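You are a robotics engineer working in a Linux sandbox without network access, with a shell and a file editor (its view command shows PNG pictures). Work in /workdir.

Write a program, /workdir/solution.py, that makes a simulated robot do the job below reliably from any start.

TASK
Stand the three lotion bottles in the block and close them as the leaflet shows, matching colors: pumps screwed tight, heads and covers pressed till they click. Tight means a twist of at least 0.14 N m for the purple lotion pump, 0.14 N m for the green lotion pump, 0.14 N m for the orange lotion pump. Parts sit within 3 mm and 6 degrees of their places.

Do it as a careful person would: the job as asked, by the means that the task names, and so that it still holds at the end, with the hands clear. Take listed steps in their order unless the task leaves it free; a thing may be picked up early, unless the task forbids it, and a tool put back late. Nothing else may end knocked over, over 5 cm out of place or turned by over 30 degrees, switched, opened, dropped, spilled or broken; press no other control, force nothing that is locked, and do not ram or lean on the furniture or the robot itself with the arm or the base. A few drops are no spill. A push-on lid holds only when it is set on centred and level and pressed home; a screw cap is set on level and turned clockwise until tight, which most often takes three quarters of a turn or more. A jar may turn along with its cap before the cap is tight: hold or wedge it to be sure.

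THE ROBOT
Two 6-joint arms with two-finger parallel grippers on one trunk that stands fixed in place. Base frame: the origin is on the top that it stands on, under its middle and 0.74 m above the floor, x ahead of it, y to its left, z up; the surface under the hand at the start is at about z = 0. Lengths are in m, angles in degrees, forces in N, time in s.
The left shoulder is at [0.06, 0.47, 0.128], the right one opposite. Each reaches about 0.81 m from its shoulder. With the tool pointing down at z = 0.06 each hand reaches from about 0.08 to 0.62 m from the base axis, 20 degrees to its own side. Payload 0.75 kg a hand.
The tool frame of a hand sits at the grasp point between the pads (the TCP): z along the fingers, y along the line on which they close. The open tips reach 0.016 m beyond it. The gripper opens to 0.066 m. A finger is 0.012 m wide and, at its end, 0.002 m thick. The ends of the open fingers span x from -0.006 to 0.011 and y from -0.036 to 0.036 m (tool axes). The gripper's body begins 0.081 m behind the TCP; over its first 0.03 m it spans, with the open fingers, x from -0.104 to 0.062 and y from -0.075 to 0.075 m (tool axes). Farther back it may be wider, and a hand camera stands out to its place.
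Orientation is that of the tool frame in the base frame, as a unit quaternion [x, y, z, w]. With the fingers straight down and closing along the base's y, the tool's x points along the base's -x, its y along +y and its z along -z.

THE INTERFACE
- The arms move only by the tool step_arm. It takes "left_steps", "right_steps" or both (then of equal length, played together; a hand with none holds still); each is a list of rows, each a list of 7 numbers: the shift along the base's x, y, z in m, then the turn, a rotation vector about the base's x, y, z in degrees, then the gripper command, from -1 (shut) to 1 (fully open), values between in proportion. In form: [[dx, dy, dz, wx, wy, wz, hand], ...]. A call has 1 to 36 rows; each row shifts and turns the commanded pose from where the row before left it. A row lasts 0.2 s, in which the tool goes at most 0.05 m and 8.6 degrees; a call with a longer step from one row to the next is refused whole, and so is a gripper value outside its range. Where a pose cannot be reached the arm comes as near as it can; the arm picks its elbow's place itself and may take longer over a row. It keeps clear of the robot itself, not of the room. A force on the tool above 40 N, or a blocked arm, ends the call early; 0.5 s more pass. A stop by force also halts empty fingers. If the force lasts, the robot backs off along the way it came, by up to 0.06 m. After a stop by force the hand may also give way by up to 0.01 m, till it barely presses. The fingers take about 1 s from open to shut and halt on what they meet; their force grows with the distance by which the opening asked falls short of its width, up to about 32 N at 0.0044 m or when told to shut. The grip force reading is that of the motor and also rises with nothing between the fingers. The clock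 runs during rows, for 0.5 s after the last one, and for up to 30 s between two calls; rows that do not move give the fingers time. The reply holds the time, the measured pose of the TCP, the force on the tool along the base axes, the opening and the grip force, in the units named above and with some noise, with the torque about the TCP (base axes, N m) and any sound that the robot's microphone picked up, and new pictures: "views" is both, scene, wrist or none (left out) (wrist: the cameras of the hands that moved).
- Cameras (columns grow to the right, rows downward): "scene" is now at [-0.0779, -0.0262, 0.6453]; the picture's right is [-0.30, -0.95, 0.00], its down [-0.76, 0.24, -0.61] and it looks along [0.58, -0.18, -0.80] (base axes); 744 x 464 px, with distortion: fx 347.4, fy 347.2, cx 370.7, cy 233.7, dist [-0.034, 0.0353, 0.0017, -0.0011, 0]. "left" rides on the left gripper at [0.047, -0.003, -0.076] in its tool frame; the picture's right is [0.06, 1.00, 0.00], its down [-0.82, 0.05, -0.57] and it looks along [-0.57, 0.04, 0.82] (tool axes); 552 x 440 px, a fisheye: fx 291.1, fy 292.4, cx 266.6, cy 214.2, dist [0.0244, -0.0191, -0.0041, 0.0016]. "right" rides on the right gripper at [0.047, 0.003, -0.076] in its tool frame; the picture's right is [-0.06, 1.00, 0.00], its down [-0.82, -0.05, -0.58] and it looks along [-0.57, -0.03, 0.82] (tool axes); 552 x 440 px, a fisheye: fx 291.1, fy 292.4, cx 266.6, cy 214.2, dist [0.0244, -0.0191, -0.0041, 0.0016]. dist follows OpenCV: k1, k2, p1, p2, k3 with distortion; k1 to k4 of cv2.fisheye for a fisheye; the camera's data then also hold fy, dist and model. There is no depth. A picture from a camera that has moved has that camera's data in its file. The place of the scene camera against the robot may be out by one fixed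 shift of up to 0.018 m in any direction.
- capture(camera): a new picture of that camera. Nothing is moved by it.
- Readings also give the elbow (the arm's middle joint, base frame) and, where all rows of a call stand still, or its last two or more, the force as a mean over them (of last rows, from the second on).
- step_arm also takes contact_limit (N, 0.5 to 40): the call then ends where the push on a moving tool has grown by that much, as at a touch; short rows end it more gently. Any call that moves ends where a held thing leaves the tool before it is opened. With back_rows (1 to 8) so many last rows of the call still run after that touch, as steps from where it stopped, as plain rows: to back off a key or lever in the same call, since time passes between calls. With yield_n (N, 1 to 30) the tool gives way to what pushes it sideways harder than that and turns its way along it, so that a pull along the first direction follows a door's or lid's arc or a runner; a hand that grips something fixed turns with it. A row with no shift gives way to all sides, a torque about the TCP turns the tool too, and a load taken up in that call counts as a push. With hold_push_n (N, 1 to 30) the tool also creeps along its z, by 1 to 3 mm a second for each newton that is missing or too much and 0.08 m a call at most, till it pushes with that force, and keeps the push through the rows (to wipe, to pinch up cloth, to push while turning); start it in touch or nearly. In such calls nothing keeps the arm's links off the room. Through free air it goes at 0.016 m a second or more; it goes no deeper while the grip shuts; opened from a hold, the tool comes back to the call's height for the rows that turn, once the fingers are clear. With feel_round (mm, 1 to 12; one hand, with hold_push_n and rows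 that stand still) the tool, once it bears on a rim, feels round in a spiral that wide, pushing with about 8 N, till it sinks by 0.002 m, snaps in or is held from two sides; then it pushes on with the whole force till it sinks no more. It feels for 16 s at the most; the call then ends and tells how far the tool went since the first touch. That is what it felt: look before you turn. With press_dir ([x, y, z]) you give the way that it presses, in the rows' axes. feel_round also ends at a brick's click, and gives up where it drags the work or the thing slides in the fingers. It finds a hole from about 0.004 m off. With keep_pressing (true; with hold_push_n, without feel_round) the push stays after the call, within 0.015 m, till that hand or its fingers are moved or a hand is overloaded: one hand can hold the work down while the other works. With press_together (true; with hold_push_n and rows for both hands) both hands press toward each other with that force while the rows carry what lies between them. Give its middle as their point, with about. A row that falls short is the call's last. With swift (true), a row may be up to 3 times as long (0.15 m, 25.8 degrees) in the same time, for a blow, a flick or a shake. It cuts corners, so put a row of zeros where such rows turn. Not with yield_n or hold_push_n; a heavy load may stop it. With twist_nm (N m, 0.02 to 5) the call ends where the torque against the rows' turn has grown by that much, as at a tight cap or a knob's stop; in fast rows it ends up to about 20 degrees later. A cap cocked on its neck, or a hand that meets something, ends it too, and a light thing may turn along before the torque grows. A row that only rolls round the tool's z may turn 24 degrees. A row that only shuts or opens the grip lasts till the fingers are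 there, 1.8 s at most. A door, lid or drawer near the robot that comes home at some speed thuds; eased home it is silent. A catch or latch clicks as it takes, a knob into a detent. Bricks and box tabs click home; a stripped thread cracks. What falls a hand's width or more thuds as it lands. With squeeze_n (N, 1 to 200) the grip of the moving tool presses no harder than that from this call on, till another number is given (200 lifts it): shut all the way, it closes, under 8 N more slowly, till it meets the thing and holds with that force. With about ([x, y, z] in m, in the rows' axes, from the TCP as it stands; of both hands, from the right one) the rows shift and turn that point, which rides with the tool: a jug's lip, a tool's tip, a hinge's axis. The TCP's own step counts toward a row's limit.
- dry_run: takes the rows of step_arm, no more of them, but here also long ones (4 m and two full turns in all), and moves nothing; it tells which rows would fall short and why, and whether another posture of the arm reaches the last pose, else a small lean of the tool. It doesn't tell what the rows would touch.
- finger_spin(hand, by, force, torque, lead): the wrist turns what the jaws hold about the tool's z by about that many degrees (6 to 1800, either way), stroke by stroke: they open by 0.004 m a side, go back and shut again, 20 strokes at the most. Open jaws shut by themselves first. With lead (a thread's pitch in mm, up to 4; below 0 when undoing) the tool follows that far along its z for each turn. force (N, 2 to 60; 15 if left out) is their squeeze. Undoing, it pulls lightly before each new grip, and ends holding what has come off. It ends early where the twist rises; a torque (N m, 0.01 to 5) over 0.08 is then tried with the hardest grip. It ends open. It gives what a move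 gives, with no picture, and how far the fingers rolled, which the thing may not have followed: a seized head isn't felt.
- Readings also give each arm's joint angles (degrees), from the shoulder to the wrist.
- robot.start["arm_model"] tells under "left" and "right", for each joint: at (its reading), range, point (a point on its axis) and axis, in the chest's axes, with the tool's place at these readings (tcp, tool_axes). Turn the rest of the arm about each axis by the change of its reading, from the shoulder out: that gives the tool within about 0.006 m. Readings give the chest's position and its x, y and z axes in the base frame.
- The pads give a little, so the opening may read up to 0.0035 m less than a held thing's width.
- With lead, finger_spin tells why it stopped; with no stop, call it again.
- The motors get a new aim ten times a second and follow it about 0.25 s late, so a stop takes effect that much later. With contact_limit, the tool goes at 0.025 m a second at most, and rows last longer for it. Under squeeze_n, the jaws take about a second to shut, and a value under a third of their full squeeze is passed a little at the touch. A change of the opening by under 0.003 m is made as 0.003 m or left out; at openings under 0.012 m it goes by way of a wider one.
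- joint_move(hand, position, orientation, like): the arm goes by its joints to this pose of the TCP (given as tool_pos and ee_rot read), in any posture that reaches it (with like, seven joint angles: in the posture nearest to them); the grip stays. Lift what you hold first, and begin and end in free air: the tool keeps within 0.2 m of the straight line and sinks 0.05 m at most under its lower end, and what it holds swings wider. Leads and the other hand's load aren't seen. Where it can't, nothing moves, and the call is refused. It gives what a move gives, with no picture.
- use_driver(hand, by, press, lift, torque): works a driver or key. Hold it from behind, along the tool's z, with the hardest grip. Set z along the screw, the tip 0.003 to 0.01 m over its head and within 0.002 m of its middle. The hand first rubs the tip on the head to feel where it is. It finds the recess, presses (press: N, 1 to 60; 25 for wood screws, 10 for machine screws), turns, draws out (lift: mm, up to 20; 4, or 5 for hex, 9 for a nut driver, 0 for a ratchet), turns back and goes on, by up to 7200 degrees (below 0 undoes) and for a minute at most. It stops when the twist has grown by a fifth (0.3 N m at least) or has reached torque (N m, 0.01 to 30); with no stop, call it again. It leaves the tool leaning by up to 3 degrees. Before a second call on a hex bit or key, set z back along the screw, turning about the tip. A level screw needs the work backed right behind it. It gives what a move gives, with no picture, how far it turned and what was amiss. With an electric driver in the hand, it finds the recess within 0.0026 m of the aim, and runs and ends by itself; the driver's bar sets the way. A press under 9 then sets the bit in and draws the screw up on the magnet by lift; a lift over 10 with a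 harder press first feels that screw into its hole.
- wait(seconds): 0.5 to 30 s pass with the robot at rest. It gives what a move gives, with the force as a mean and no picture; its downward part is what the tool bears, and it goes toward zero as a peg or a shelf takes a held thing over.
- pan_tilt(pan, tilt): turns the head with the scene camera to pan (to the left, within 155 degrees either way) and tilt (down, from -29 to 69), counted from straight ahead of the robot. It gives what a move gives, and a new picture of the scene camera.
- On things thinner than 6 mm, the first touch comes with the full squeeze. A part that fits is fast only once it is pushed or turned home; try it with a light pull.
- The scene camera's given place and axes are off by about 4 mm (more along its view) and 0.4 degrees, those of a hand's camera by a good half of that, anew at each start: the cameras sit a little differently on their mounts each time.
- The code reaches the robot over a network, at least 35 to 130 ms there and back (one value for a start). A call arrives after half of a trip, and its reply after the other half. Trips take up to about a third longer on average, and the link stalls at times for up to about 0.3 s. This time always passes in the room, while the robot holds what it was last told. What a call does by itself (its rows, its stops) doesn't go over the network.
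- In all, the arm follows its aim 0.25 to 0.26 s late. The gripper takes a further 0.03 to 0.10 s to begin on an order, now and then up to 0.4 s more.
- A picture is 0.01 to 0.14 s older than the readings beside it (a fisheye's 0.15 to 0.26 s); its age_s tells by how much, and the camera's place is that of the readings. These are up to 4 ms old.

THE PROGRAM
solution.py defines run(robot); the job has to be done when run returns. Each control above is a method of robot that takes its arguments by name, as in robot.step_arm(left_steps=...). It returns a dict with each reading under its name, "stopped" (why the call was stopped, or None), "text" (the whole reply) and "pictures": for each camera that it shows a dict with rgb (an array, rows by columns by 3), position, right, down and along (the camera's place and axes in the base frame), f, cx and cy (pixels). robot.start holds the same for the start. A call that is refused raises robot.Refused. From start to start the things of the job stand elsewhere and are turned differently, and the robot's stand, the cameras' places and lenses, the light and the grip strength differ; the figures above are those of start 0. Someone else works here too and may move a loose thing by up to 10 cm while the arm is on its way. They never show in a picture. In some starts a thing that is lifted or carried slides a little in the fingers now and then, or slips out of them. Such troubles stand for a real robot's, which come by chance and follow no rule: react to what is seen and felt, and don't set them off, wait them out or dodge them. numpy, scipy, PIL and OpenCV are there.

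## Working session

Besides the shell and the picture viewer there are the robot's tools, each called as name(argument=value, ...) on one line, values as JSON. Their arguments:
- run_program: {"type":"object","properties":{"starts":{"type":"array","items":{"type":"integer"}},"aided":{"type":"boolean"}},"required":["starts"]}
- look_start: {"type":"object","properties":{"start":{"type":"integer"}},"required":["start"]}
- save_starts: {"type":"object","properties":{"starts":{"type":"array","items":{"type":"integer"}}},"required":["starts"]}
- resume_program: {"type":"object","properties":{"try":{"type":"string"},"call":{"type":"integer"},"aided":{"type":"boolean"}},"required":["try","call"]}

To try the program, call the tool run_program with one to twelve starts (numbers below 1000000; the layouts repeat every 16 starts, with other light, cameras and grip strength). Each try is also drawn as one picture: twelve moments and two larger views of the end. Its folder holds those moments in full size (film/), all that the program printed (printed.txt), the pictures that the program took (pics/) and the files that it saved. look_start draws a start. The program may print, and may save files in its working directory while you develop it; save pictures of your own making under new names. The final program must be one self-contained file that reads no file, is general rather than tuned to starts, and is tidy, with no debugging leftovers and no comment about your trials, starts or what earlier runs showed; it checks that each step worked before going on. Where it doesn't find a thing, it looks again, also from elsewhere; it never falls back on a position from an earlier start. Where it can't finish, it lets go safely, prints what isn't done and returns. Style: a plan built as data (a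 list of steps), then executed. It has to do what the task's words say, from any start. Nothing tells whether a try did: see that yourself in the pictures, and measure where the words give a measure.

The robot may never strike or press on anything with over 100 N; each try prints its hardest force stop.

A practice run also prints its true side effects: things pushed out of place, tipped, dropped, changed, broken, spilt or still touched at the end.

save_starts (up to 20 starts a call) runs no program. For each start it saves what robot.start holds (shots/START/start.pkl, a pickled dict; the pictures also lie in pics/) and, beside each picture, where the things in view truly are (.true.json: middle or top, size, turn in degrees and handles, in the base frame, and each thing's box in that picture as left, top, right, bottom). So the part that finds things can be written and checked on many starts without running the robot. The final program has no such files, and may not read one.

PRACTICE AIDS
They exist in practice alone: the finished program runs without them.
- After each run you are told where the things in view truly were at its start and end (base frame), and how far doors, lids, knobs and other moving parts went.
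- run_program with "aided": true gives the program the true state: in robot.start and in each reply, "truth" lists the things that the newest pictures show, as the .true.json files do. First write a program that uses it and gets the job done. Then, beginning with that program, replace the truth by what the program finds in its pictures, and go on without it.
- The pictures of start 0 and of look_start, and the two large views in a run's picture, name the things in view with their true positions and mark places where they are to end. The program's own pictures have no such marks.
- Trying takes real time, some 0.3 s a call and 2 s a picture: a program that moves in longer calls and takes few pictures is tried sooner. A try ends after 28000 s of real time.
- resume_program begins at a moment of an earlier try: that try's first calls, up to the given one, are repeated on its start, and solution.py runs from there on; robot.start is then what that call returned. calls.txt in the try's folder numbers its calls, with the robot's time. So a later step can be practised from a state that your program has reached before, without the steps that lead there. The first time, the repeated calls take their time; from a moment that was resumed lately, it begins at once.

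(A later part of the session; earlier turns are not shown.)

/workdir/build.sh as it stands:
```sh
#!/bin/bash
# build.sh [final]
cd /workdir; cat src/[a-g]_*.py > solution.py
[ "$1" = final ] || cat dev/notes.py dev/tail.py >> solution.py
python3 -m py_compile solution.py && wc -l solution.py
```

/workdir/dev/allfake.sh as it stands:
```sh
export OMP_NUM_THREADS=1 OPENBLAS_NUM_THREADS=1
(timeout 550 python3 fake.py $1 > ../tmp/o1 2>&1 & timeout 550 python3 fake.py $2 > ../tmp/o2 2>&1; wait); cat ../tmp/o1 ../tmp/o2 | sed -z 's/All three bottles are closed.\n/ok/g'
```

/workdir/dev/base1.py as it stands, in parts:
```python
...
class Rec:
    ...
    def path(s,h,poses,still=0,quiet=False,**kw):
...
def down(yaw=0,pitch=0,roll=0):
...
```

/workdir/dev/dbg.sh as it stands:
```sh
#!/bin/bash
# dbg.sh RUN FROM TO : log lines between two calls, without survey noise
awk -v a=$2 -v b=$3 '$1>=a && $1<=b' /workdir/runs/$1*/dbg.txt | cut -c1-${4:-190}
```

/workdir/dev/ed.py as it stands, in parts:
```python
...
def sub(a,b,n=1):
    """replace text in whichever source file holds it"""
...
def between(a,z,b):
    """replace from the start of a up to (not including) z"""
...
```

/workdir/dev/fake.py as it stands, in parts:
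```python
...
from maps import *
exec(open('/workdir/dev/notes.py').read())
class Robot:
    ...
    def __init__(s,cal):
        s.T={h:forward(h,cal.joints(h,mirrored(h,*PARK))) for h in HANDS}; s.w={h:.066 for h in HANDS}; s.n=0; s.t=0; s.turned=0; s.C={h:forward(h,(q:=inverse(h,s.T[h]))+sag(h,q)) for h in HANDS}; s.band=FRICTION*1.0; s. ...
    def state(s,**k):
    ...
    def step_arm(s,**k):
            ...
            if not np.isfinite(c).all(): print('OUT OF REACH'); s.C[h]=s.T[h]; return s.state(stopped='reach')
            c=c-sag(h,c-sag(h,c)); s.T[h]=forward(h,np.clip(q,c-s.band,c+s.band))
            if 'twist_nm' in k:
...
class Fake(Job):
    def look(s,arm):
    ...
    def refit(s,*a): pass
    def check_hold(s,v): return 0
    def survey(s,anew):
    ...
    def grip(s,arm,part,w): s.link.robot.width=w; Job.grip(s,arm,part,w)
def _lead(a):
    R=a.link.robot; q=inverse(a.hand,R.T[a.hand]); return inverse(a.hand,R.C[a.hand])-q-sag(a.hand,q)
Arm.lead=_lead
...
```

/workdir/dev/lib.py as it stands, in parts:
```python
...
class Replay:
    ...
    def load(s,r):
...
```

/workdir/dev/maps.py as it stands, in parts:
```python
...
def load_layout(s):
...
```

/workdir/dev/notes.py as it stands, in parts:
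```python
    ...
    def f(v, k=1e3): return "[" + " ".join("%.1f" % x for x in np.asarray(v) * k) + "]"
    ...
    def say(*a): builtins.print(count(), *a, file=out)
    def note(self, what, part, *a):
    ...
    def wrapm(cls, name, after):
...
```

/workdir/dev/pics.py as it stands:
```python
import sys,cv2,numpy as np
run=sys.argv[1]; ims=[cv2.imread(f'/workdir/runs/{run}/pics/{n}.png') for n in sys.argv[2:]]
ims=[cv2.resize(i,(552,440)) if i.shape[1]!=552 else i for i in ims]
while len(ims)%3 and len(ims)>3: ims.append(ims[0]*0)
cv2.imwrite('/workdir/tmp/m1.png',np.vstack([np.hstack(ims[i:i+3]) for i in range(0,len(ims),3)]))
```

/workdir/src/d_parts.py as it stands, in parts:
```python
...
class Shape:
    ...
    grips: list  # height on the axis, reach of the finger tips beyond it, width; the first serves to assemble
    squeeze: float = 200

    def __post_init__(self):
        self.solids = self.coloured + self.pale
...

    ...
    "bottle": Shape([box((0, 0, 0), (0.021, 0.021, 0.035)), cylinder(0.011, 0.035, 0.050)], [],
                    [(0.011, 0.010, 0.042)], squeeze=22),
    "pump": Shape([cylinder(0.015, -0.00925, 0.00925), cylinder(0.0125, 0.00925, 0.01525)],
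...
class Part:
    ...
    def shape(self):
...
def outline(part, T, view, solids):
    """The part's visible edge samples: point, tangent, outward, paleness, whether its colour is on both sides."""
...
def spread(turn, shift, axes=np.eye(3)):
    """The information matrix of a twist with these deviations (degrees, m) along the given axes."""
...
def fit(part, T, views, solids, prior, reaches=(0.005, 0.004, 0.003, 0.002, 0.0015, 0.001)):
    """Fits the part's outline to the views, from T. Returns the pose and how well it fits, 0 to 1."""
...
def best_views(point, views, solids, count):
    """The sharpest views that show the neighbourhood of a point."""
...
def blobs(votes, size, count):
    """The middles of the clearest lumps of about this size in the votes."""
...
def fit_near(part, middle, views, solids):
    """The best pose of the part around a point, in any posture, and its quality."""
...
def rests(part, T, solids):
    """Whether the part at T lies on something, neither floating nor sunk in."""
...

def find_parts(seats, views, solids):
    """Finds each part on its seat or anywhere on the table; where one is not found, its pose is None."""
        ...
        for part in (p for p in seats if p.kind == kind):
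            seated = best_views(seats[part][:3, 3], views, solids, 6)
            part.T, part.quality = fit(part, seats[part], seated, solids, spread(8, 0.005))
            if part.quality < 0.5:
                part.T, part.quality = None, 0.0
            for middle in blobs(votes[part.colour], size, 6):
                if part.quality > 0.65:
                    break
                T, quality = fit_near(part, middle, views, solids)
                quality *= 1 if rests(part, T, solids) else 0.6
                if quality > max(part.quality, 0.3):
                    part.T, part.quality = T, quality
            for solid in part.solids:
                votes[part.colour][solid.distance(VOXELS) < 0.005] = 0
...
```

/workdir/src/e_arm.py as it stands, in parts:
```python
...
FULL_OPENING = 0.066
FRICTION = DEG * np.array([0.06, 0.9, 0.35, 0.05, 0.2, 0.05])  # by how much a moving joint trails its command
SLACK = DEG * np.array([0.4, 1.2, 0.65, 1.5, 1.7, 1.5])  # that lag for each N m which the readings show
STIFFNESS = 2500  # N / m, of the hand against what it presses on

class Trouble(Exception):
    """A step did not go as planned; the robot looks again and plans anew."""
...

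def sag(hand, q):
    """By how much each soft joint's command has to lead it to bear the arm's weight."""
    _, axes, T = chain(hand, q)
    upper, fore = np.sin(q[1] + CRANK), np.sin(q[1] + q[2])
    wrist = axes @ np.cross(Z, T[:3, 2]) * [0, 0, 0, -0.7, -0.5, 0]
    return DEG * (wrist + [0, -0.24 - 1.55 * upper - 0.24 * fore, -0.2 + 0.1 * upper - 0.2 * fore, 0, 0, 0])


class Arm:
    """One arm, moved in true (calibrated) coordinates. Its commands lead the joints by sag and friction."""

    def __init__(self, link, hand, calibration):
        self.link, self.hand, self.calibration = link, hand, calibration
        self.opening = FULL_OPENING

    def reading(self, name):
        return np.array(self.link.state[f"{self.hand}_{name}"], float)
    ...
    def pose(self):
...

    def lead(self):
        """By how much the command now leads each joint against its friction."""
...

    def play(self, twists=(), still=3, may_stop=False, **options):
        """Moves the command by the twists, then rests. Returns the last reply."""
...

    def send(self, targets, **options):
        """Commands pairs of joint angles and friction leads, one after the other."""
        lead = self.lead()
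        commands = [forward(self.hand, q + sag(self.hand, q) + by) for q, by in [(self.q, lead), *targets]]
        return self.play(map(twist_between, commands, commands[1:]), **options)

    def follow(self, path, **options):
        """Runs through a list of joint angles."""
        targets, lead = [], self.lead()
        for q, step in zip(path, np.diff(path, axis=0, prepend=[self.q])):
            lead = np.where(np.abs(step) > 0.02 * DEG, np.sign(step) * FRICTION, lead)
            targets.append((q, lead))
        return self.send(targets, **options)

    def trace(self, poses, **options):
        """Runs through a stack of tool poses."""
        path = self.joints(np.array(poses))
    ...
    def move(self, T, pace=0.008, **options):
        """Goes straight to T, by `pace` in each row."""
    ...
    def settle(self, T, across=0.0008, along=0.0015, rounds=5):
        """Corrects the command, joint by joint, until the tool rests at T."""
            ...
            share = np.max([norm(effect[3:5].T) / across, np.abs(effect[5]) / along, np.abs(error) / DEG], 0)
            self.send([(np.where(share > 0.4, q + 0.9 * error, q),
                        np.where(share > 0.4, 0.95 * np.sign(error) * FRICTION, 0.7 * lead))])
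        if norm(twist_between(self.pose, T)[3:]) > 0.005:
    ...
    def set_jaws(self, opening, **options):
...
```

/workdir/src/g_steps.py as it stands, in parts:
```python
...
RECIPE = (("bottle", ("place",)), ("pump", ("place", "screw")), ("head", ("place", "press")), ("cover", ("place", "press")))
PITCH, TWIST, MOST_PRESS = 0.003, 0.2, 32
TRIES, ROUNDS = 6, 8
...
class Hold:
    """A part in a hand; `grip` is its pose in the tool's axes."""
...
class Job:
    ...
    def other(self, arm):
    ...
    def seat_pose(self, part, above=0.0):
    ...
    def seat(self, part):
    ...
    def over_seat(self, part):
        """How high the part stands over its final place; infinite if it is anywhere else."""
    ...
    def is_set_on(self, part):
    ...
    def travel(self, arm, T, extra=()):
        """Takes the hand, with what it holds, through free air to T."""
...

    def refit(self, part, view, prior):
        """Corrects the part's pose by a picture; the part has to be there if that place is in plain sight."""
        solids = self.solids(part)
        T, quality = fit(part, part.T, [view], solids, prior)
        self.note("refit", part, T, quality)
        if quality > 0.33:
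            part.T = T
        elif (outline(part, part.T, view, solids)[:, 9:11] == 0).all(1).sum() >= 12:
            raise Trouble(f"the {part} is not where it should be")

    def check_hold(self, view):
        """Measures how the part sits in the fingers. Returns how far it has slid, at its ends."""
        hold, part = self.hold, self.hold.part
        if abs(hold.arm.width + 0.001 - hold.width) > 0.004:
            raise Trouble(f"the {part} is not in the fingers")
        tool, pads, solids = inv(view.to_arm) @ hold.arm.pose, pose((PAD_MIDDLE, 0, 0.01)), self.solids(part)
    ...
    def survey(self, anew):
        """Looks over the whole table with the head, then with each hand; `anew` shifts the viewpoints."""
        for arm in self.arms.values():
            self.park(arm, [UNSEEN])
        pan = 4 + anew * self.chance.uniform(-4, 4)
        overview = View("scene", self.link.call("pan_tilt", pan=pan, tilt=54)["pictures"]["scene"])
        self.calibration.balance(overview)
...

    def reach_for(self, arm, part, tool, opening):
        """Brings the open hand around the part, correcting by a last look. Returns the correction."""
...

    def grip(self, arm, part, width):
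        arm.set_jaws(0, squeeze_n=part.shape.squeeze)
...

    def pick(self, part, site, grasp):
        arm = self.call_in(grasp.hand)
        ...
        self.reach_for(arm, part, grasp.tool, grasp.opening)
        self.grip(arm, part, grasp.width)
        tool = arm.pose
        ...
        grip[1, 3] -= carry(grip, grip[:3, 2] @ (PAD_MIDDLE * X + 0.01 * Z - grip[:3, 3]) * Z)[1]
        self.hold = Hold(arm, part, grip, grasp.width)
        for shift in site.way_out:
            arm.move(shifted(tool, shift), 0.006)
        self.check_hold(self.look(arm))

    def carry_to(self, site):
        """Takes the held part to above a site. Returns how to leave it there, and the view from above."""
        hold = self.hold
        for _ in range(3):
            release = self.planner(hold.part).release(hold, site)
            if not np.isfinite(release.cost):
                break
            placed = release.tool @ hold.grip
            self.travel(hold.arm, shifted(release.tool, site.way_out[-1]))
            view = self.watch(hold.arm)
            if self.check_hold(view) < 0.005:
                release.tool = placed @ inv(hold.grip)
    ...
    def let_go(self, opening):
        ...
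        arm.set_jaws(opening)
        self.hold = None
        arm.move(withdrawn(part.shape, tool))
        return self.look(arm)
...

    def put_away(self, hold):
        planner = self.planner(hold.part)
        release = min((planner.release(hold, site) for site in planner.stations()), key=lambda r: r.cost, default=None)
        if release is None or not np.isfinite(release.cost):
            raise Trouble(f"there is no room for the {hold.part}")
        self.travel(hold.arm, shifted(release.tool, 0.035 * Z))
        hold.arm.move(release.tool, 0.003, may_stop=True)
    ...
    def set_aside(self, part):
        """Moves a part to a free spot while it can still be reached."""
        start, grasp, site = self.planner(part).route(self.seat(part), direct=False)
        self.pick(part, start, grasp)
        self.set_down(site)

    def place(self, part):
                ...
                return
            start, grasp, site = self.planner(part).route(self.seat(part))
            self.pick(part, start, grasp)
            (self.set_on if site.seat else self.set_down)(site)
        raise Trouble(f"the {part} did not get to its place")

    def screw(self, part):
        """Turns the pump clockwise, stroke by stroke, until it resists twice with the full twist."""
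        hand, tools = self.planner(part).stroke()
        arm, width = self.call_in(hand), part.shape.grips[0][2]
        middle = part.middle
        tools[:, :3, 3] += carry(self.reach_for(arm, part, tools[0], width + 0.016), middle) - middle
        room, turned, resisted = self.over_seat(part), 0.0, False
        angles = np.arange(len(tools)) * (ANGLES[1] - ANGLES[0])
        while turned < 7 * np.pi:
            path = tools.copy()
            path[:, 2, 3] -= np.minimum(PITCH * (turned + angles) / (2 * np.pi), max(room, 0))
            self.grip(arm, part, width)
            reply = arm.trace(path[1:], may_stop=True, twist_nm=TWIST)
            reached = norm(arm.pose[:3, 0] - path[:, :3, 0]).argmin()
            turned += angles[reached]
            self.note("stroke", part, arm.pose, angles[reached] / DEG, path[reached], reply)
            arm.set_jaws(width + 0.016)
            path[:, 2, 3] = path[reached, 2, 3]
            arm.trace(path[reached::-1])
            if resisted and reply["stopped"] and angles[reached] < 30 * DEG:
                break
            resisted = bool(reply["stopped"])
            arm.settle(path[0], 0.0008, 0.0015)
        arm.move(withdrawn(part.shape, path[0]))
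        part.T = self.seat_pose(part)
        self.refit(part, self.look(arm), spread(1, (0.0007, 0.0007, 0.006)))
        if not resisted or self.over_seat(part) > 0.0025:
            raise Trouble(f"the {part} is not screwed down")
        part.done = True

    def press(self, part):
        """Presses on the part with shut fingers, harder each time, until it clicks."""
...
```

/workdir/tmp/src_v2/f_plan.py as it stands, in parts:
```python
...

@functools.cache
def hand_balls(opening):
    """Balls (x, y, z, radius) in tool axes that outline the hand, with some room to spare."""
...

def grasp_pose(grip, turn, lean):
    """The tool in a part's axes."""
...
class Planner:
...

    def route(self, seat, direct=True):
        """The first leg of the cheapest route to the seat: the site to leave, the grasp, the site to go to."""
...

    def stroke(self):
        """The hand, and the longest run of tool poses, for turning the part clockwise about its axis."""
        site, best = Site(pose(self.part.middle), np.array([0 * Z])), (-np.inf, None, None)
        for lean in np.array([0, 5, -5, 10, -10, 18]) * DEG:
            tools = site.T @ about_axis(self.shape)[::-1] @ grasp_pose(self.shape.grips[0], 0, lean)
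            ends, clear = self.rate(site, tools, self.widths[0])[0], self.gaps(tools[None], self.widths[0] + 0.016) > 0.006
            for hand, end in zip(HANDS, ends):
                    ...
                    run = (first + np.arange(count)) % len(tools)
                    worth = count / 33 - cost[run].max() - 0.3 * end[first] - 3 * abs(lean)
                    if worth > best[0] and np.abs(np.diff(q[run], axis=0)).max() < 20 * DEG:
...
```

```bash
cd /workdir/dev && ./dbg.sh 023_start0 246 324 | grep -v "look 1\|travel"; cat maps.py | head -20; python3 - <<'E'
from maps import *
for n in range(16):
    cal,parts=load_layout(n)
    print(n,[(p.colour[0],np.round(p.middle*1e3).astype(int).tolist(),round(np.arccos(min(1,p.T[2,2]))/DEG)) for p in parts if p.kind=='pump' and p.T[2,2]<.95])
E
```

```text
246 t665 stroke green pump 7 [-0.9 0.2 1.0][-0.0 -0.3 -3.5] F [-0.2, -2.1, -2.1] T [0.1, 0.0, -0.03] heard None | stopped in row 3 (right hand): the torque grew by the amount asked; the comm
249    move [-1.5 -1.7 -1.3][-0.3 0.0 0.1] [-5.2, -7.4, -3.5]
250 refit green pump q0.55 [-0.0 -0.2 0.4][0.0 -0.0 0.0]
250 t672 ===== place purple pump
250 route purple pump right lean 21 w30 o48 c0.09  -> [230.0 90.0 25.4] up0
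253 refit purple pump q0.86 [2.9 2.3 0.1][0.1 0.1 -0.0]
254    move [-0.5 0.8 -2.0][-0.5 0.1 0.2] [0.4, 1.4, 2.3]
254    settle 0 [-0.5 0.8 -2.0][-0.5 0.1 0.2]
255    move [1.4 -1.2 -1.8][-0.0 0.1 -0.2] [0.2, 0.9, 2.3]
256    settle 1 [0.2 -0.3 -0.1][-0.1 -0.3 0.4]
258    move [-1.1 -1.9 -2.0][0.0 0.0 -0.2] [0.7, 0.3, -2.7]
259 hold purple pump q0.80 tool axes [-0.2 -0.1 -0.4][-0.0 -0.2 -0.0] w29.2
261 hold purple pump q0.79 tool axes [0.6 0.1 -0.3][-0.0 -0.3 -0.1] w29.2
261 release lean 22 c0.04 q [73.9 33.6 73.0 -3.4 52.2 18.2]
262    move [0.6 -0.7 -0.6][0.1 -0.2 0.0] [-1.5, -5.9, -1.6]
263    move [-0.4 0.7 -1.4][-0.0 0.2 0.5] [0.0, 0.6, 1.7]
268    settle 5 [-0.5 0.7 0.9][0.2 0.1 -0.1]
269    move [0.3 0.6 0.9][-0.1 -0.1 0.1] [-1.2, -1.9, 6.3]
271    move [0.6 -0.8 -2.6][-0.2 -0.1 -0.2] [1.7, 5.1, -1.6]
272 refit purple pump q0.08 [-0.4 -1.6 -0.0][0.0 -0.0 0.9]
272    trouble in execute : the purple pump is not where it should be
273    move [0.1 -0.7 -2.3][-0.4 0.2 -0.1] [0.8, 4.1, -0.6]
317 confirm purple cover q0.69 [-0.3 0.1 0.3][-0.3 0.4 -0.0]
317 confirm purple head q0.74 [-0.0 -0.2 -0.0][0.5 -0.6 -0.2]
317 confirm purple pump q0.67 [7.9 -4.5 0.1][-0.6 -1.7 -1.1]
317 confirm purple bottle q0.75 [-0.3 -0.5 0.2][-0.2 -0.2 -0.1]
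317 confirm green cover q0.73 [-0.1 -0.0 0.0][0.2 0.4 1.2]
317 confirm green head q0.84 [-0.0 -0.1 0.2][0.4 -0.1 -0.6]
317 confirm green pump q0.75 [0.1 0.2 0.2][-0.3 -0.3 -0.4]
317 confirm orange cover q0.92 [-0.4 -0.1 -0.4][-0.1 -0.2 0.3]
317 confirm orange head q0.73 [0.1 -0.2 -0.1][0.9 -0.3 -0.1]
317 confirm orange pump q0.73 [-0.2 0.2 0.4][0.3 0.5 0.1]
317 ##### surveyed
317 t855 ===== place purple pump
317 route purple pump left lean 53 w30 o48 c0.58  -> seat
319 refit purple pump q0.85 [0.8 -0.1 0.2][-0.1 0.0 1.1]
320    move [-0.6 0.1 -0.6][-0.1 -0.1 -0.6] [-2.6, 3.1, 1.2]
320    settle 0 [-0.6 0.1 -0.6][-0.1 -0.1 -0.6]
321    move [-0.8 0.9 -0.8][0.5 0.5 -0.0] [-1.1, 2.5, 0.3]
322    settle 1 [0.2 -0.6 -1.2][0.1 0.1 0.1]
324    move [-0.5 -0.0 -0.1][-0.0 0.2 0.2] [-0.4, -0.3, -2.3]
from lib import *
def load_layout(s):
    cal=Calibration(); cal.x,cal.P,cal.found,_=pickle.load(open(f'/workdir/tmp/cal{s}.pkl','rb'))
    parts=[Part(c,k,T) for c,k,T in pickle.load(open(f'/workdir/tmp/parts{s}.pkl','rb'))]
    return cal,parts
BGR={'purple':(200,60,160),'green':(60,170,60),'orange':(30,140,255)}
def draw(cal,parts,k=420,title=''):
    W,H=int(1.0*k),int(.72*k); img=np.full((H,W,3),255,np.uint8)
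    px=lambda P:np.c_[(0.5-P[:,1])*k,(0.66-P[:,0])*k]
    def sol(s,c,fill=False):
        if s.round: P=np.array([[s.half[0]*np.cos(a),s.half[0]*np.sin(a),z*s.half[2]] for a in np.arange(12)*np.pi/6 for z in(-1,1)])
        else: P=np.array(list(itertools.product((-1,1),repeat=3)))*s.half
        h=cv2.convexHull((px(carry(s.T,P))*8).astype(np.int32))
        cv2.fillConvexPoly(img,h,c,cv2.LINE_AA,3) if fill else cv2.polylines(img,[h],True,c,1,cv2.LINE_AA,3)
    for s in cal.solids()+STAND: sol(s,(120,120,120))
    for p in parts:
        for s in p.solids: sol(s,BGR[p.colour],not p.upright)
    text(img,title); return img
if __name__=='__main__':
    ims=[draw(*load_layout(s),title=s) for s in range(16)]
0 [('p', [186, -216, 26], 92), ('g', [451, -117, 26], 91)]
1 [('p', [185, -99, 26], 91), ('o', [352, -56, 25], 91)]
2 [('p', [151, -166, 16], 92), ('g', [408, -103, 28], 90)]
3 [('p', [140, -34, 16], 92), ('g', [434, 72, 26], 92), ('o', [435, 188, 25], 92)]
4 [('p', [141, -113, 16], 91), ('g', [449, -55, 25], 89), ('o', [460, 155, 25], 91)]
5 [('p', [245, -278, 16], 91), ('g', [435, 221, 25], 91), ('o', [446, 12, 25], 93)]
6 [('p', [167, -84, 26], 88), ('g', [451, -60, 25], 91), ('o', [413, 146, 25], 91)]
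7 [('p', [241, -188, 26], 89), ('g', [428, 26, 26], 93), ('o', [459, -146, 26], 89)]
8 [('p', [199, -259, 16], 92), ('g', [329, -61, 25], 90), ('o', [423, -1, 25], 92)]
9 [('p', [148, -164, 16], 91), ('g', [381, -52, 25], 91)]
10 [('p', [84, -136, 16], 92), ('g', [410, -84, 26], 92)]
11 [('p', [186, -44, 26], 90), ('g', [465, -69, 25], 90)]
12 [('p', [143, -335, 18], 124), ('g', [466, -120, 25], 91), ('o', [376, -159, 26], 92)]
13 [('p', [186, -195, 26], 91), ('g', [407, 77, 26], 92)]
14 [('p', [155, -183, 16], 93), ('g', [479, -109, 25], 92), ('o', [467, -40, 25], 91)]
15 [('p', [173, -174, 26], 92), ('g', [418, -39, 26], 91), ('o', [296, -53, 25], 92)]
```

```bash
cd /workdir && python3 dev/pics.py 023_start0 292_right 296_right 302_right 304_right 316_right 319_scene
```

```text
(no output)
```

View /workdir/tmp/m1.png

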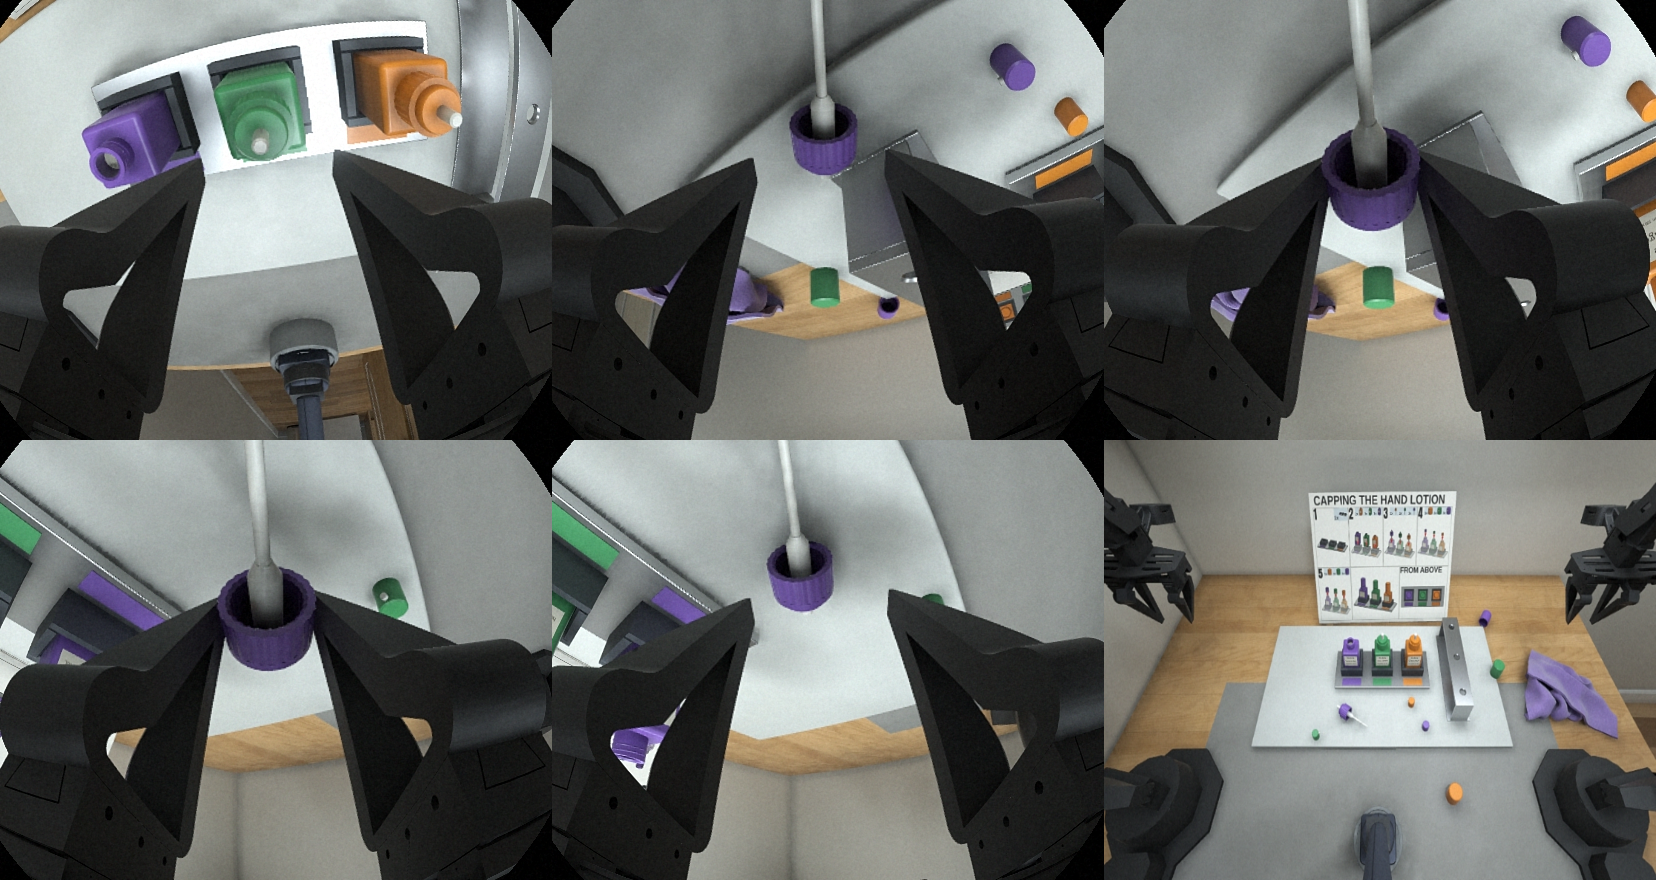

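```bash
cd /workdir && cp -r src tmp/src_v3 && cat dev/ed.py && cat > tmp/e1.py <<'E'
import sys; sys.path.insert(0,'/workdir/dev')
from ed import *
between('FRICTION = DEG','STIFFNESS =','''SLACK = DEG * np.array([0.4, 1.3, 0.65, 1.5, 1.7, 1.5])  # by how much each joint trails its command, per N m
''')
between('def sag(hand, q):','class Arm:','''def sag(hand, q):
    """By how much each soft joint's command has to lead it to bear the arm's weight."""
    _, axes, T = chain(hand, q)
    upper, fore = np.sin(q[1] + CRANK), np.sin(q[1] + q[2])
    wrist = axes @ np.cross(Z, T[:3, 2]) * [0, 0, 0, -0.7, -0.5, 0]
    return DEG * (wrist + [0, -0.24 - 1.55 * upper - 0.24 * fore, -0.2 + 0.1 * upper - 0.2 * fore, 0, 0, 0])


def friction(hand, q):
    """By how much more a moving joint trails its command; at the shoulder that grows with the load."""
    return SLACK * [0.08, 0.41 + 0.305 * abs(sag(hand, q)[1]) / DEG, 0.55, 0.03, 0.115, 0.02]


''')
sub('''        self.opening = FULL_OPENING

    def reading''','''        self.opening, self.load = FULL_OPENING, 0.0

    def reading''')
between('    def lead(self):','    def play(self','''    def load_torques(self, q):
        return -self.load * jacobian(self.hand, q)[5]

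    def lead(self):
        """The share of each joint's friction by which the command now leads it."""
        if f"{self.hand}_mean force" not in self.link.state:
            self.play()
        q = self.q
        points, axes, _ = chain(self.hand, q)
        torques = np.cross(axes, points[3] - points) @ self.reading("mean force") + axes @ self.reading("torque")
        torques -= self.load_torques(q) + [0, 0.135 - 0.094 * sag(self.hand, q)[1] / DEG, 0.06, 0, 0, 0]
        limit = 1.2 + 0.4 * self.load
        return np.clip(-SLACK * torques / friction(self.hand, q), -limit, limit)

''')
between('    def send(self','    def trace(self','''    def send(self, targets, **options):
        """Commands pairs of joint angles and leads, one after the other."""
        lead = self.lead()
        commands = [forward(self.hand, q + sag(self.hand, q) - SLACK * self.load_torques(q) + by * friction(self.hand, q))
                    for q, by in [(self.q, lead), *targets]]
        return self.play(map(twist_between, commands, commands[1:]), **options)

    def follow(self, path, **options):
        """Runs through a list of joint angles."""
        targets, lead = [], self.lead()
        for q, step in zip(path, np.diff(path, axis=0, prepend=[self.q])):
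            lead = np.where(np.abs(step) > 0.02 * DEG, np.sign(step), lead)
            targets.append((q, lead))
        return self.send(targets, **options)

''')
sub('''            self.send([(np.where(share > 0.4, q + 0.9 * error, q),
                        np.where(share > 0.4, 0.95 * np.sign(error) * FRICTION, 0.7 * lead))])''',
'''            off = share > 0.4
            self.send([(q + 0.9 * off * error, np.where(off, np.sign(error), 0.7 * lead))])''')
sub('''    squeeze: float = 200
''','''    squeeze: float = 200
    weight: float = 0.0
''')
sub("[(0.011, 0.010, 0.042)], squeeze=22),","[(0.011, 0.010, 0.042)], squeeze=22, weight=1.25),")
sub('''        self.hold = Hold(arm, part, grip, grasp.width)
''','''        self.hold, arm.load = Hold(arm, part, grip, grasp.width), part.shape.weight
''')
sub('''        self.hold = None
        arm.move(withdrawn(part.shape, tool))''','''        self.hold, arm.load = None, 0.0
        arm.move(withdrawn(part.shape, tool))''')
sub('''        for arm in self.arms.values():
            with contextlib.suppress(Trouble):
                if arm.opening == 0''','''        for arm in self.arms.values():
            arm.load = 0.0
            with contextlib.suppress(Trouble):
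                if arm.opening == 0''')
E
python3 tmp/e1.py; grep -n "FRICTION" src/*.py dev/*.py | cut -c1-150
```

```text
import glob
def sub(a,b,n=1):
    """replace text in whichever source file holds it"""
    fs=[f for f in sorted(glob.glob('/workdir/src/[a-g]_*.py')) if a in open(f).read()]
    total=sum(open(f).read().count(a) for f in fs)
    assert total and (n==0 or total==n),(total,a)
    for f in fs: s=open(f).read(); open(f,'w').write(s.replace(a,b))
def between(a,z,b):
    """replace from the start of a up to (not including) z"""
    fs=[f for f in sorted(glob.glob('/workdir/src/[a-g]_*.py')) if a in open(f).read()]; assert len(fs)==1,(fs,a)
    s=open(fs[0]).read(); assert s.count(a)==1,a; i=s.index(a); j=s.index(z,i+1) if z else len(s); open(fs[0],'w').write(s[:i]+b+s[j:])
dev/fake.py:7:        s.T={h:forward(h,cal.joints(h,mirrored(h,*PARK))) for h in HANDS}; s.w={h:.066 for h in HANDS}; s.n=0; s.t=0; s.turned=0; s.C={h
```

```bash
cd /workdir && python3 dev/calls.py 023_start13 253 256 | cut -c1-170; python3 dev/calls.py 023_start13 322 330 | cut -c1-170;  python3 - <<'E'
import pickle
log=pickle.load(open('/workdir/runs/023_start13/log.pkl','rb'))
print(log[323][2]['stopped']); print(log[481][2]['stopped'])
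print({(r.get('heard')) for n,k,r in log})
E
grep -h "stroke" tmp/fake*.txt | awk '{print $6}' | sort | uniq -c
```

```text
253 r 3 [0. 0. 0.] [0. 0. 0.] g-1.00 {'squeeze_n': 200} z0.1081 w29.0 gf29 [-2.12, -4.09, -0.21] [0.0, -0.03, -0.03]   
254 r 35 [ 4.1 -4.8 11.3] [  23.    2. -239.] g-1.00 {'twist_nm': 0.2} z0.1072 w28.7 gf29 [1.7, 5.3, 5.7] [-0.27, 0.22, -0.06]  stopped in row 10 (right hand): the torque
255 r 3 [0. 0. 0.] [0. 0. 0.] g0.39  z0.1072 w45.5 gf0 [0.68, 1.58, 1.05] [-0.02, 0.03, 0.0]   
256 r 13 [-2.7 -1.7  8.5] [-6. -2. 68.] g0.39  z0.1053 w45.5 gf0 [2.72, 5.27, 0.39] [0.08, 0.0, -0.06]   
322 l 3 [0. 0. 0.] [0. 0. 0.] g-1.00 {'squeeze_n': 200} z0.1067 w28.7 gf29 [3.01, -3.39, 0.1] [0.01, -0.05, 0.01]   
323 l 35 [-2.8 -2.9  0. ] [ -12.   -1. -240.] g-1.00 {'twist_nm': 0.2} z0.1063 w28.7 gf29 [-1.5, 3.1, -0.5] [-0.09, -0.12, 0.02]  stopped in row 9 (left hand): the torque
324 l 3 [0. 0. 0.] [0. 0. 0.] g0.39  z0.1065 w45.8 gf0 [-1.84, 2.28, -0.92] [-0.11, -0.08, 0.0]   
325 l 12 [-2.5  2.2  7.4] [ 2.  0. 58.] g0.39  z0.1053 w45.8 gf0 [2.93, -3.94, -0.18] [-0.03, -0.02, -0.03]   
326 l 4 [ 1.2 -1.7  2.3] [-0. -0. -0.] g0.39  z0.1067 w45.8 gf0 [-1.16, 1.2, -2.25] [-0.1, -0.15, -0.06]   
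327 l 3 [0. 0. 0.] [0. 0. 0.] g-1.00 {'squeeze_n': 200} z0.1095 w29.0 gf29 [-1.38, 2.32, -2.56] [-0.05, -0.07, -0.04]   
328 l 35 [-5.5 -1.8 -5.2] [ -12.   -1. -239.] g-1.00 {'twist_nm': 0.2} z0.1077 w29.4 gf28 [-1.8, 2.5, -2.5] [-0.15, -0.11, -0.28]  stopped in row 3 (left hand): the torqu
329 l 3 [0. 0. 0.] [0. 0. 0.] g0.39  z0.1079 w46.2 gf0 [-1.91, 2.14, -1.22] [-0.06, -0.06, 0.07]   
330 l 5 [-1.7  0.8  3.6] [-0. -0.  6.] g0.39  z0.1051 w46.2 gf0 [3.41, -4.63, 1.78] [0.07, 0.05, 0.01]   
stopped in row 9 (left hand): the torque grew by the amount asked; the commanded pose is now the measured one
None
{None, 'snap'}
      3 112
      8 135
     41 172
      4 180
     84 240
     45 7
```

```bash
cd /workdir && cat > tmp/e2.py <<'E'
import sys; sys.path.insert(0,'/workdir/dev')
from ed import *
between('def grasp_pose(','@functools.cache\ndef holds_of','''def grasp_pose(grip, turn, lean, middle=PAD_MIDDLE):
    """The tool in a part's axes."""
    return pose(grip[0] * Z, downward(turn, lean)) @ pose((-middle, 0, grip[1] - TIP_REACH))


''')
sub('''    def stroke(self):
        """The hand, and the longest run of tool poses, for turning the part clockwise about its axis."""
        site, best = Site(pose(self.part.middle), np.array([0 * Z])), (-np.inf, None, None)
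''','''    def stroke(self, middle):
        """The hand, and the longest run of tool poses, for turning the part clockwise about this middle."""
        site, best = Site(pose(middle), np.array([0 * Z])), (-np.inf, None, None)
''')
sub("@ grasp_pose(self.shape.grips[0], 0, lean)\n            ends,","@ grasp_pose((0, 0.0025), 0, lean, 0)\n            ends,")
sub("worth = count / 33 - cost[run].max() - 0.3 * end[first] - 3 * abs(lean)","worth = count / 33 - cost[run].max() - 0.3 * end[first] - 3 * abs(lean) - 0.5 * (lean != 0)")
between('    def screw(self, part):','    def press(self','''    def screw(self, part):
        """Turns the pump clockwise, stroke by stroke, until it resists the full twist again and again."""
        middle = np.r_[part.middle[:2], self.seat_pose(part)[2, 3]]
        hand, tools = self.planner(part).stroke(middle)
        arm, width, turns = self.call_in(hand), part.shape.grips[0][2], inv(tools[0]) @ tools
        start = self.reach_for(arm, part, tools[0], width + 0.016)
        turned, stalls = 0.0, 0
        while turned < 7 * np.pi:
            self.grip(arm, part, width)
            path = arm.pose @ turns
            reply = arm.trace(path[1:], may_stop=True, twist_nm=TWIST)
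            reached = norm(arm.pose[:3, 0] - path[:, :3, 0]).argmin()
            angle = reached * (ANGLES[1] - ANGLES[0])
            self.note("stroke", part, arm.pose, angle / DEG, path[reached], reply)
            turned, stalls = turned + angle, bool(reply["stopped"]) * (1 + stalls * (angle < 30 * DEG))
            arm.set_jaws(width + 0.016)
            if stalls >= (2 if turned > 2.5 * np.pi else 3):
                break
            arm.trace(arm.pose @ inv(turns[reached]) @ turns[reached::-1])
            arm.settle(start, 0.002, 0.0025, 3)
        arm.move(withdrawn(part.shape, arm.pose))
        part.T = self.seat_pose(part)
        self.refit(part, self.look(arm), spread(1, (0.0007, 0.0007, 0.006)))
        if stalls < 2 or self.over_seat(part) > 0.0025:
            raise Trouble(f"the {part} is not screwed down")
        part.done = True

''')
sub("PITCH, TWIST, MOST_PRESS = 0.003, 0.2, 32","TWIST, MOST_PRESS = 0.2, 32")
between('    def refit(self','    def check_hold','''    def refit(self, part, view, prior):
        """Corrects the part's pose by a picture; the part has to be near if that place is in plain sight."""
        solids = self.solids(part)
        T, quality = fit(part, part.T, [view], solids, prior)
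        if quality < 0.5 and not self.is_set_on(part):
            nearby = [shifted(part.T, rot(Z * turn) @ X * far) for turn in ANGLES[::6] for far in (0.007, 0.014)]
            there, better = max((fit(part, start, [view], solids, prior) for start in nearby), key=lambda f: f[1])
            T, quality = (there, better) if better > max(quality + 0.15, 0.5) else (T, quality)
        self.note("refit", part, T, quality)
        if quality > 0.33:
            part.T = T
        elif (outline(part, part.T, view, solids)[:, 9:11] == 0).all(1).sum() >= 12:
            raise Trouble(f"the {part} is not where it should be")

''')
between('    def reach_for(self','    def grip(self','''    def aim(self, arm, part, tool, opening):
        """Takes the open hand to before the part. Returns the tool pose, corrected by a look from there."""
        arm.opening = opening
        self.travel(arm, withdrawn(part.shape, tool))
        view, before = self.watch(arm), part.T
        self.refit(part, view, spread((0.7, 0.7, 5) if part.upright else (2, 2, 5), (0.003, 0.003, 0.001)))
        return view.to_arm @ part.T @ inv(before) @ tool

    def reach_for(self, arm, part, tool):
        near = withdrawn(part.shape, tool, 0.6)
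        arm.move(near)
        arm.settle(near, 0.0015, 0.003, 2)
        arm.move(withdrawn(part.shape, tool, 0.04), 0.005)
        arm.settle(tool, 0.001, 0.0012)

''')
sub('''        start = self.reach_for(arm, part, tools[0], width + 0.016)
''','''        start = pose(self.aim(arm, part, tools[0], width + 0.016)[:3, 3], tools[0, :3, :3])
        self.reach_for(arm, part, start)
''')
between('    def pick(self','        self.grip(arm, part, grasp.width)','''    def pick(self, part, direct=True):
        """Lifts the part with the grasp that its route begins with. Returns the site to take it to."""
        for _ in range(3):
            site, grasp, goal = self.planner(part).route(self.seat(part), direct)
            arm, part.T = self.call_in(grasp.hand), site.T
            tool = self.aim(arm, part, grasp.tool, grasp.opening)
            if norm(tool[:3, 3] - grasp.tool[:3, 3]) < 0.005:
                break
        else:
            raise Trouble(f"the {part} does not keep still")
        self.reach_for(arm, part, tool)
''')
sub('''        self.check_hold(self.look(arm))

    def carry_to''','''        self.check_hold(self.look(arm))
        return goal if np.isfinite(self.planner(part).release(self.hold, goal).cost) else self.spare_site()

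    def spare_site(self):
        """The free spot on which the held part can best be set down."""
        planner = self.planner(self.hold.part)
        sites = planner.stations()
        costs = [planner.release(self.hold, site).cost for site in sites]
        if not np.isfinite(costs).any():
            raise Trouble(f"there is no room for the {self.hold.part}")
        return sites[np.argmin(costs)]

    def carry_to''')
between('    def put_away(self','        self.travel(hold.arm, shifted(release.tool, 0.035','''    def put_away(self, hold):
        release = self.planner(hold.part).release(hold, self.spare_site())
''')
sub('''        start, grasp, site = self.planner(part).route(self.seat(part), direct=False)
        self.pick(part, start, grasp)
        self.set_down(site)
''','''        self.set_down(self.pick(part, direct=False))
''')
sub('''            start, grasp, site = self.planner(part).route(self.seat(part))
            self.pick(part, start, grasp)
''','''            site = self.pick(part)
''')
sub("    def route(self, seat, direct=True):","    def route(self, seat, direct):")
between('            seated = best_views(seats[part]','            for solid in part.solids:','''            part.T, part.quality = None, 0.0
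            for T, quality in candidates(part, seats[part], blobs(votes[part.colour], size, 6), views, solids):
                if quality > max(part.quality, 0.3):
                    part.T, part.quality = T, quality
                if part.quality > 0.65:
                    break
''')
sub('''def find_parts(seats''','''def candidates(part, seat, middles, views, solids):
    """Poses of the part with their qualities: on its seat, around each of the middles, askew on its seat."""
    seat_views = best_views(seat[:3, 3], views, solids, 6)

    def from_seat(rise, turn):
        T, quality = fit(part, seat @ pose(rise * Z, rot(turn * 9 * DEG)), seat_views, solids, spread(8, 0.005))
        return T, quality * (quality > 0.5)

    yield from_seat(0, 0 * Z)
    for middle in middles:
        T, quality = fit_near(part, middle, views, solids)
        yield T, quality * (1 if rests(part, T, solids) else 0.6)
    yield from itertools.starmap(from_seat, itertools.product((0.005, 0.014, 0.024), (0 * Z, X, -X, Y, -Y)))


def find_parts(seats''')
E
python3 tmp/e2.py; python3 - <<'E'
s=open('/workdir/dev/fake.py').read()
s=s.replace("s.band=FRICTION*1.0; ","").replace("c=c-sag(h,c-sag(h,c)); s.T[h]=forward(h,np.clip(q,c-s.band,c+s.band))","c=c-sag(h,c-sag(h,c))+SLACK*j.arms[h].load_torques(q); b=friction(h,q); s.T[h]=forward(h,np.clip(q,c-b,c+b))")
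s=s.replace("return inverse(a.hand,R.C[a.hand])-q-sag(a.hand,q)","return (inverse(a.hand,R.C[a.hand])-q-sag(a.hand,q)+SLACK*a.load_torques(q))/friction(a.hand,q)")
open('/workdir/dev/fake.py','w').write(s)
s=open('/workdir/dev/notes.py').read()
s+='''    wrapm(Planner, "stroke", lambda s, r, n, *a: say("strokeplan", r[0], "lean", L(r[1][0]), "count", len(r[1])))
'''
open('/workdir/dev/notes.py','w').write(s)
E
cd dev; bash allfake.sh "0 1 2 3 4 5 6 7" "8 9 10 11 12 13 14 15"; grep -h strokeplan ../tmp/fake*.txt | cut -d' ' -f3- | sort | uniq -c
```

```text
0 ok   cpu 23 t 687 calls 276 legs 13 [] max cost 0.56
1 ok   cpu 20 t 725 calls 297 legs 14 [] max cost 0.4
2 ok   cpu 23 t 710 calls 283 legs 13 [] max cost 1.24
3 ok   cpu 32 t 714 calls 288 legs 14 [] max cost 1.2
4 ok   cpu 31 t 745 calls 303 legs 15 [] max cost 0.78
5 ok   cpu 18 t 700 calls 279 legs 13 [] max cost 0.36
6 ok   cpu 37 t 758 calls 310 legs 16 [] max cost 1.02
7 ok   cpu 26 t 675 calls 277 legs 13 [] max cost 0.76
8 Looking again: the left arm has no free way.
Looking again: the left arm has no free way.
Looking again: the left arm has no free way.
   cpu 23 t 73 calls 30 legs 5 [] max cost 1.38
9 Looking again: the right arm has no free way.
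ok   cpu 31 t 768 calls 304 legs 15 [' set_aside green pump'] max cost 1.01
10 ok   cpu 18 t 724 calls 292 legs 14 [] max cost 0.4
11 ok   cpu 15 t 707 calls 285 legs 13 [' set_aside green pump'] max cost 0.5
12 ok   cpu 39 t 773 calls 305 legs 15 [] max cost 1.33
13 ok   cpu 9 t 674 calls 267 legs 12 [] max cost 0.25
14 ok   cpu 21 t 735 calls 292 legs 14 [] max cost 0.44
15 Looking again: the right arm has no free way.
ok   cpu 42 t 757 calls 304 legs 15 [] max cost 0.38
     34 left lean 0 count 33
      1 left lean 5 count 19
      3 left lean 5 count 25
      6 right lean 0 count 33
      1 right lean 5 count 19
```

```bash
cd /workdir && ./build.sh
```

```text
2067 solution.py
```

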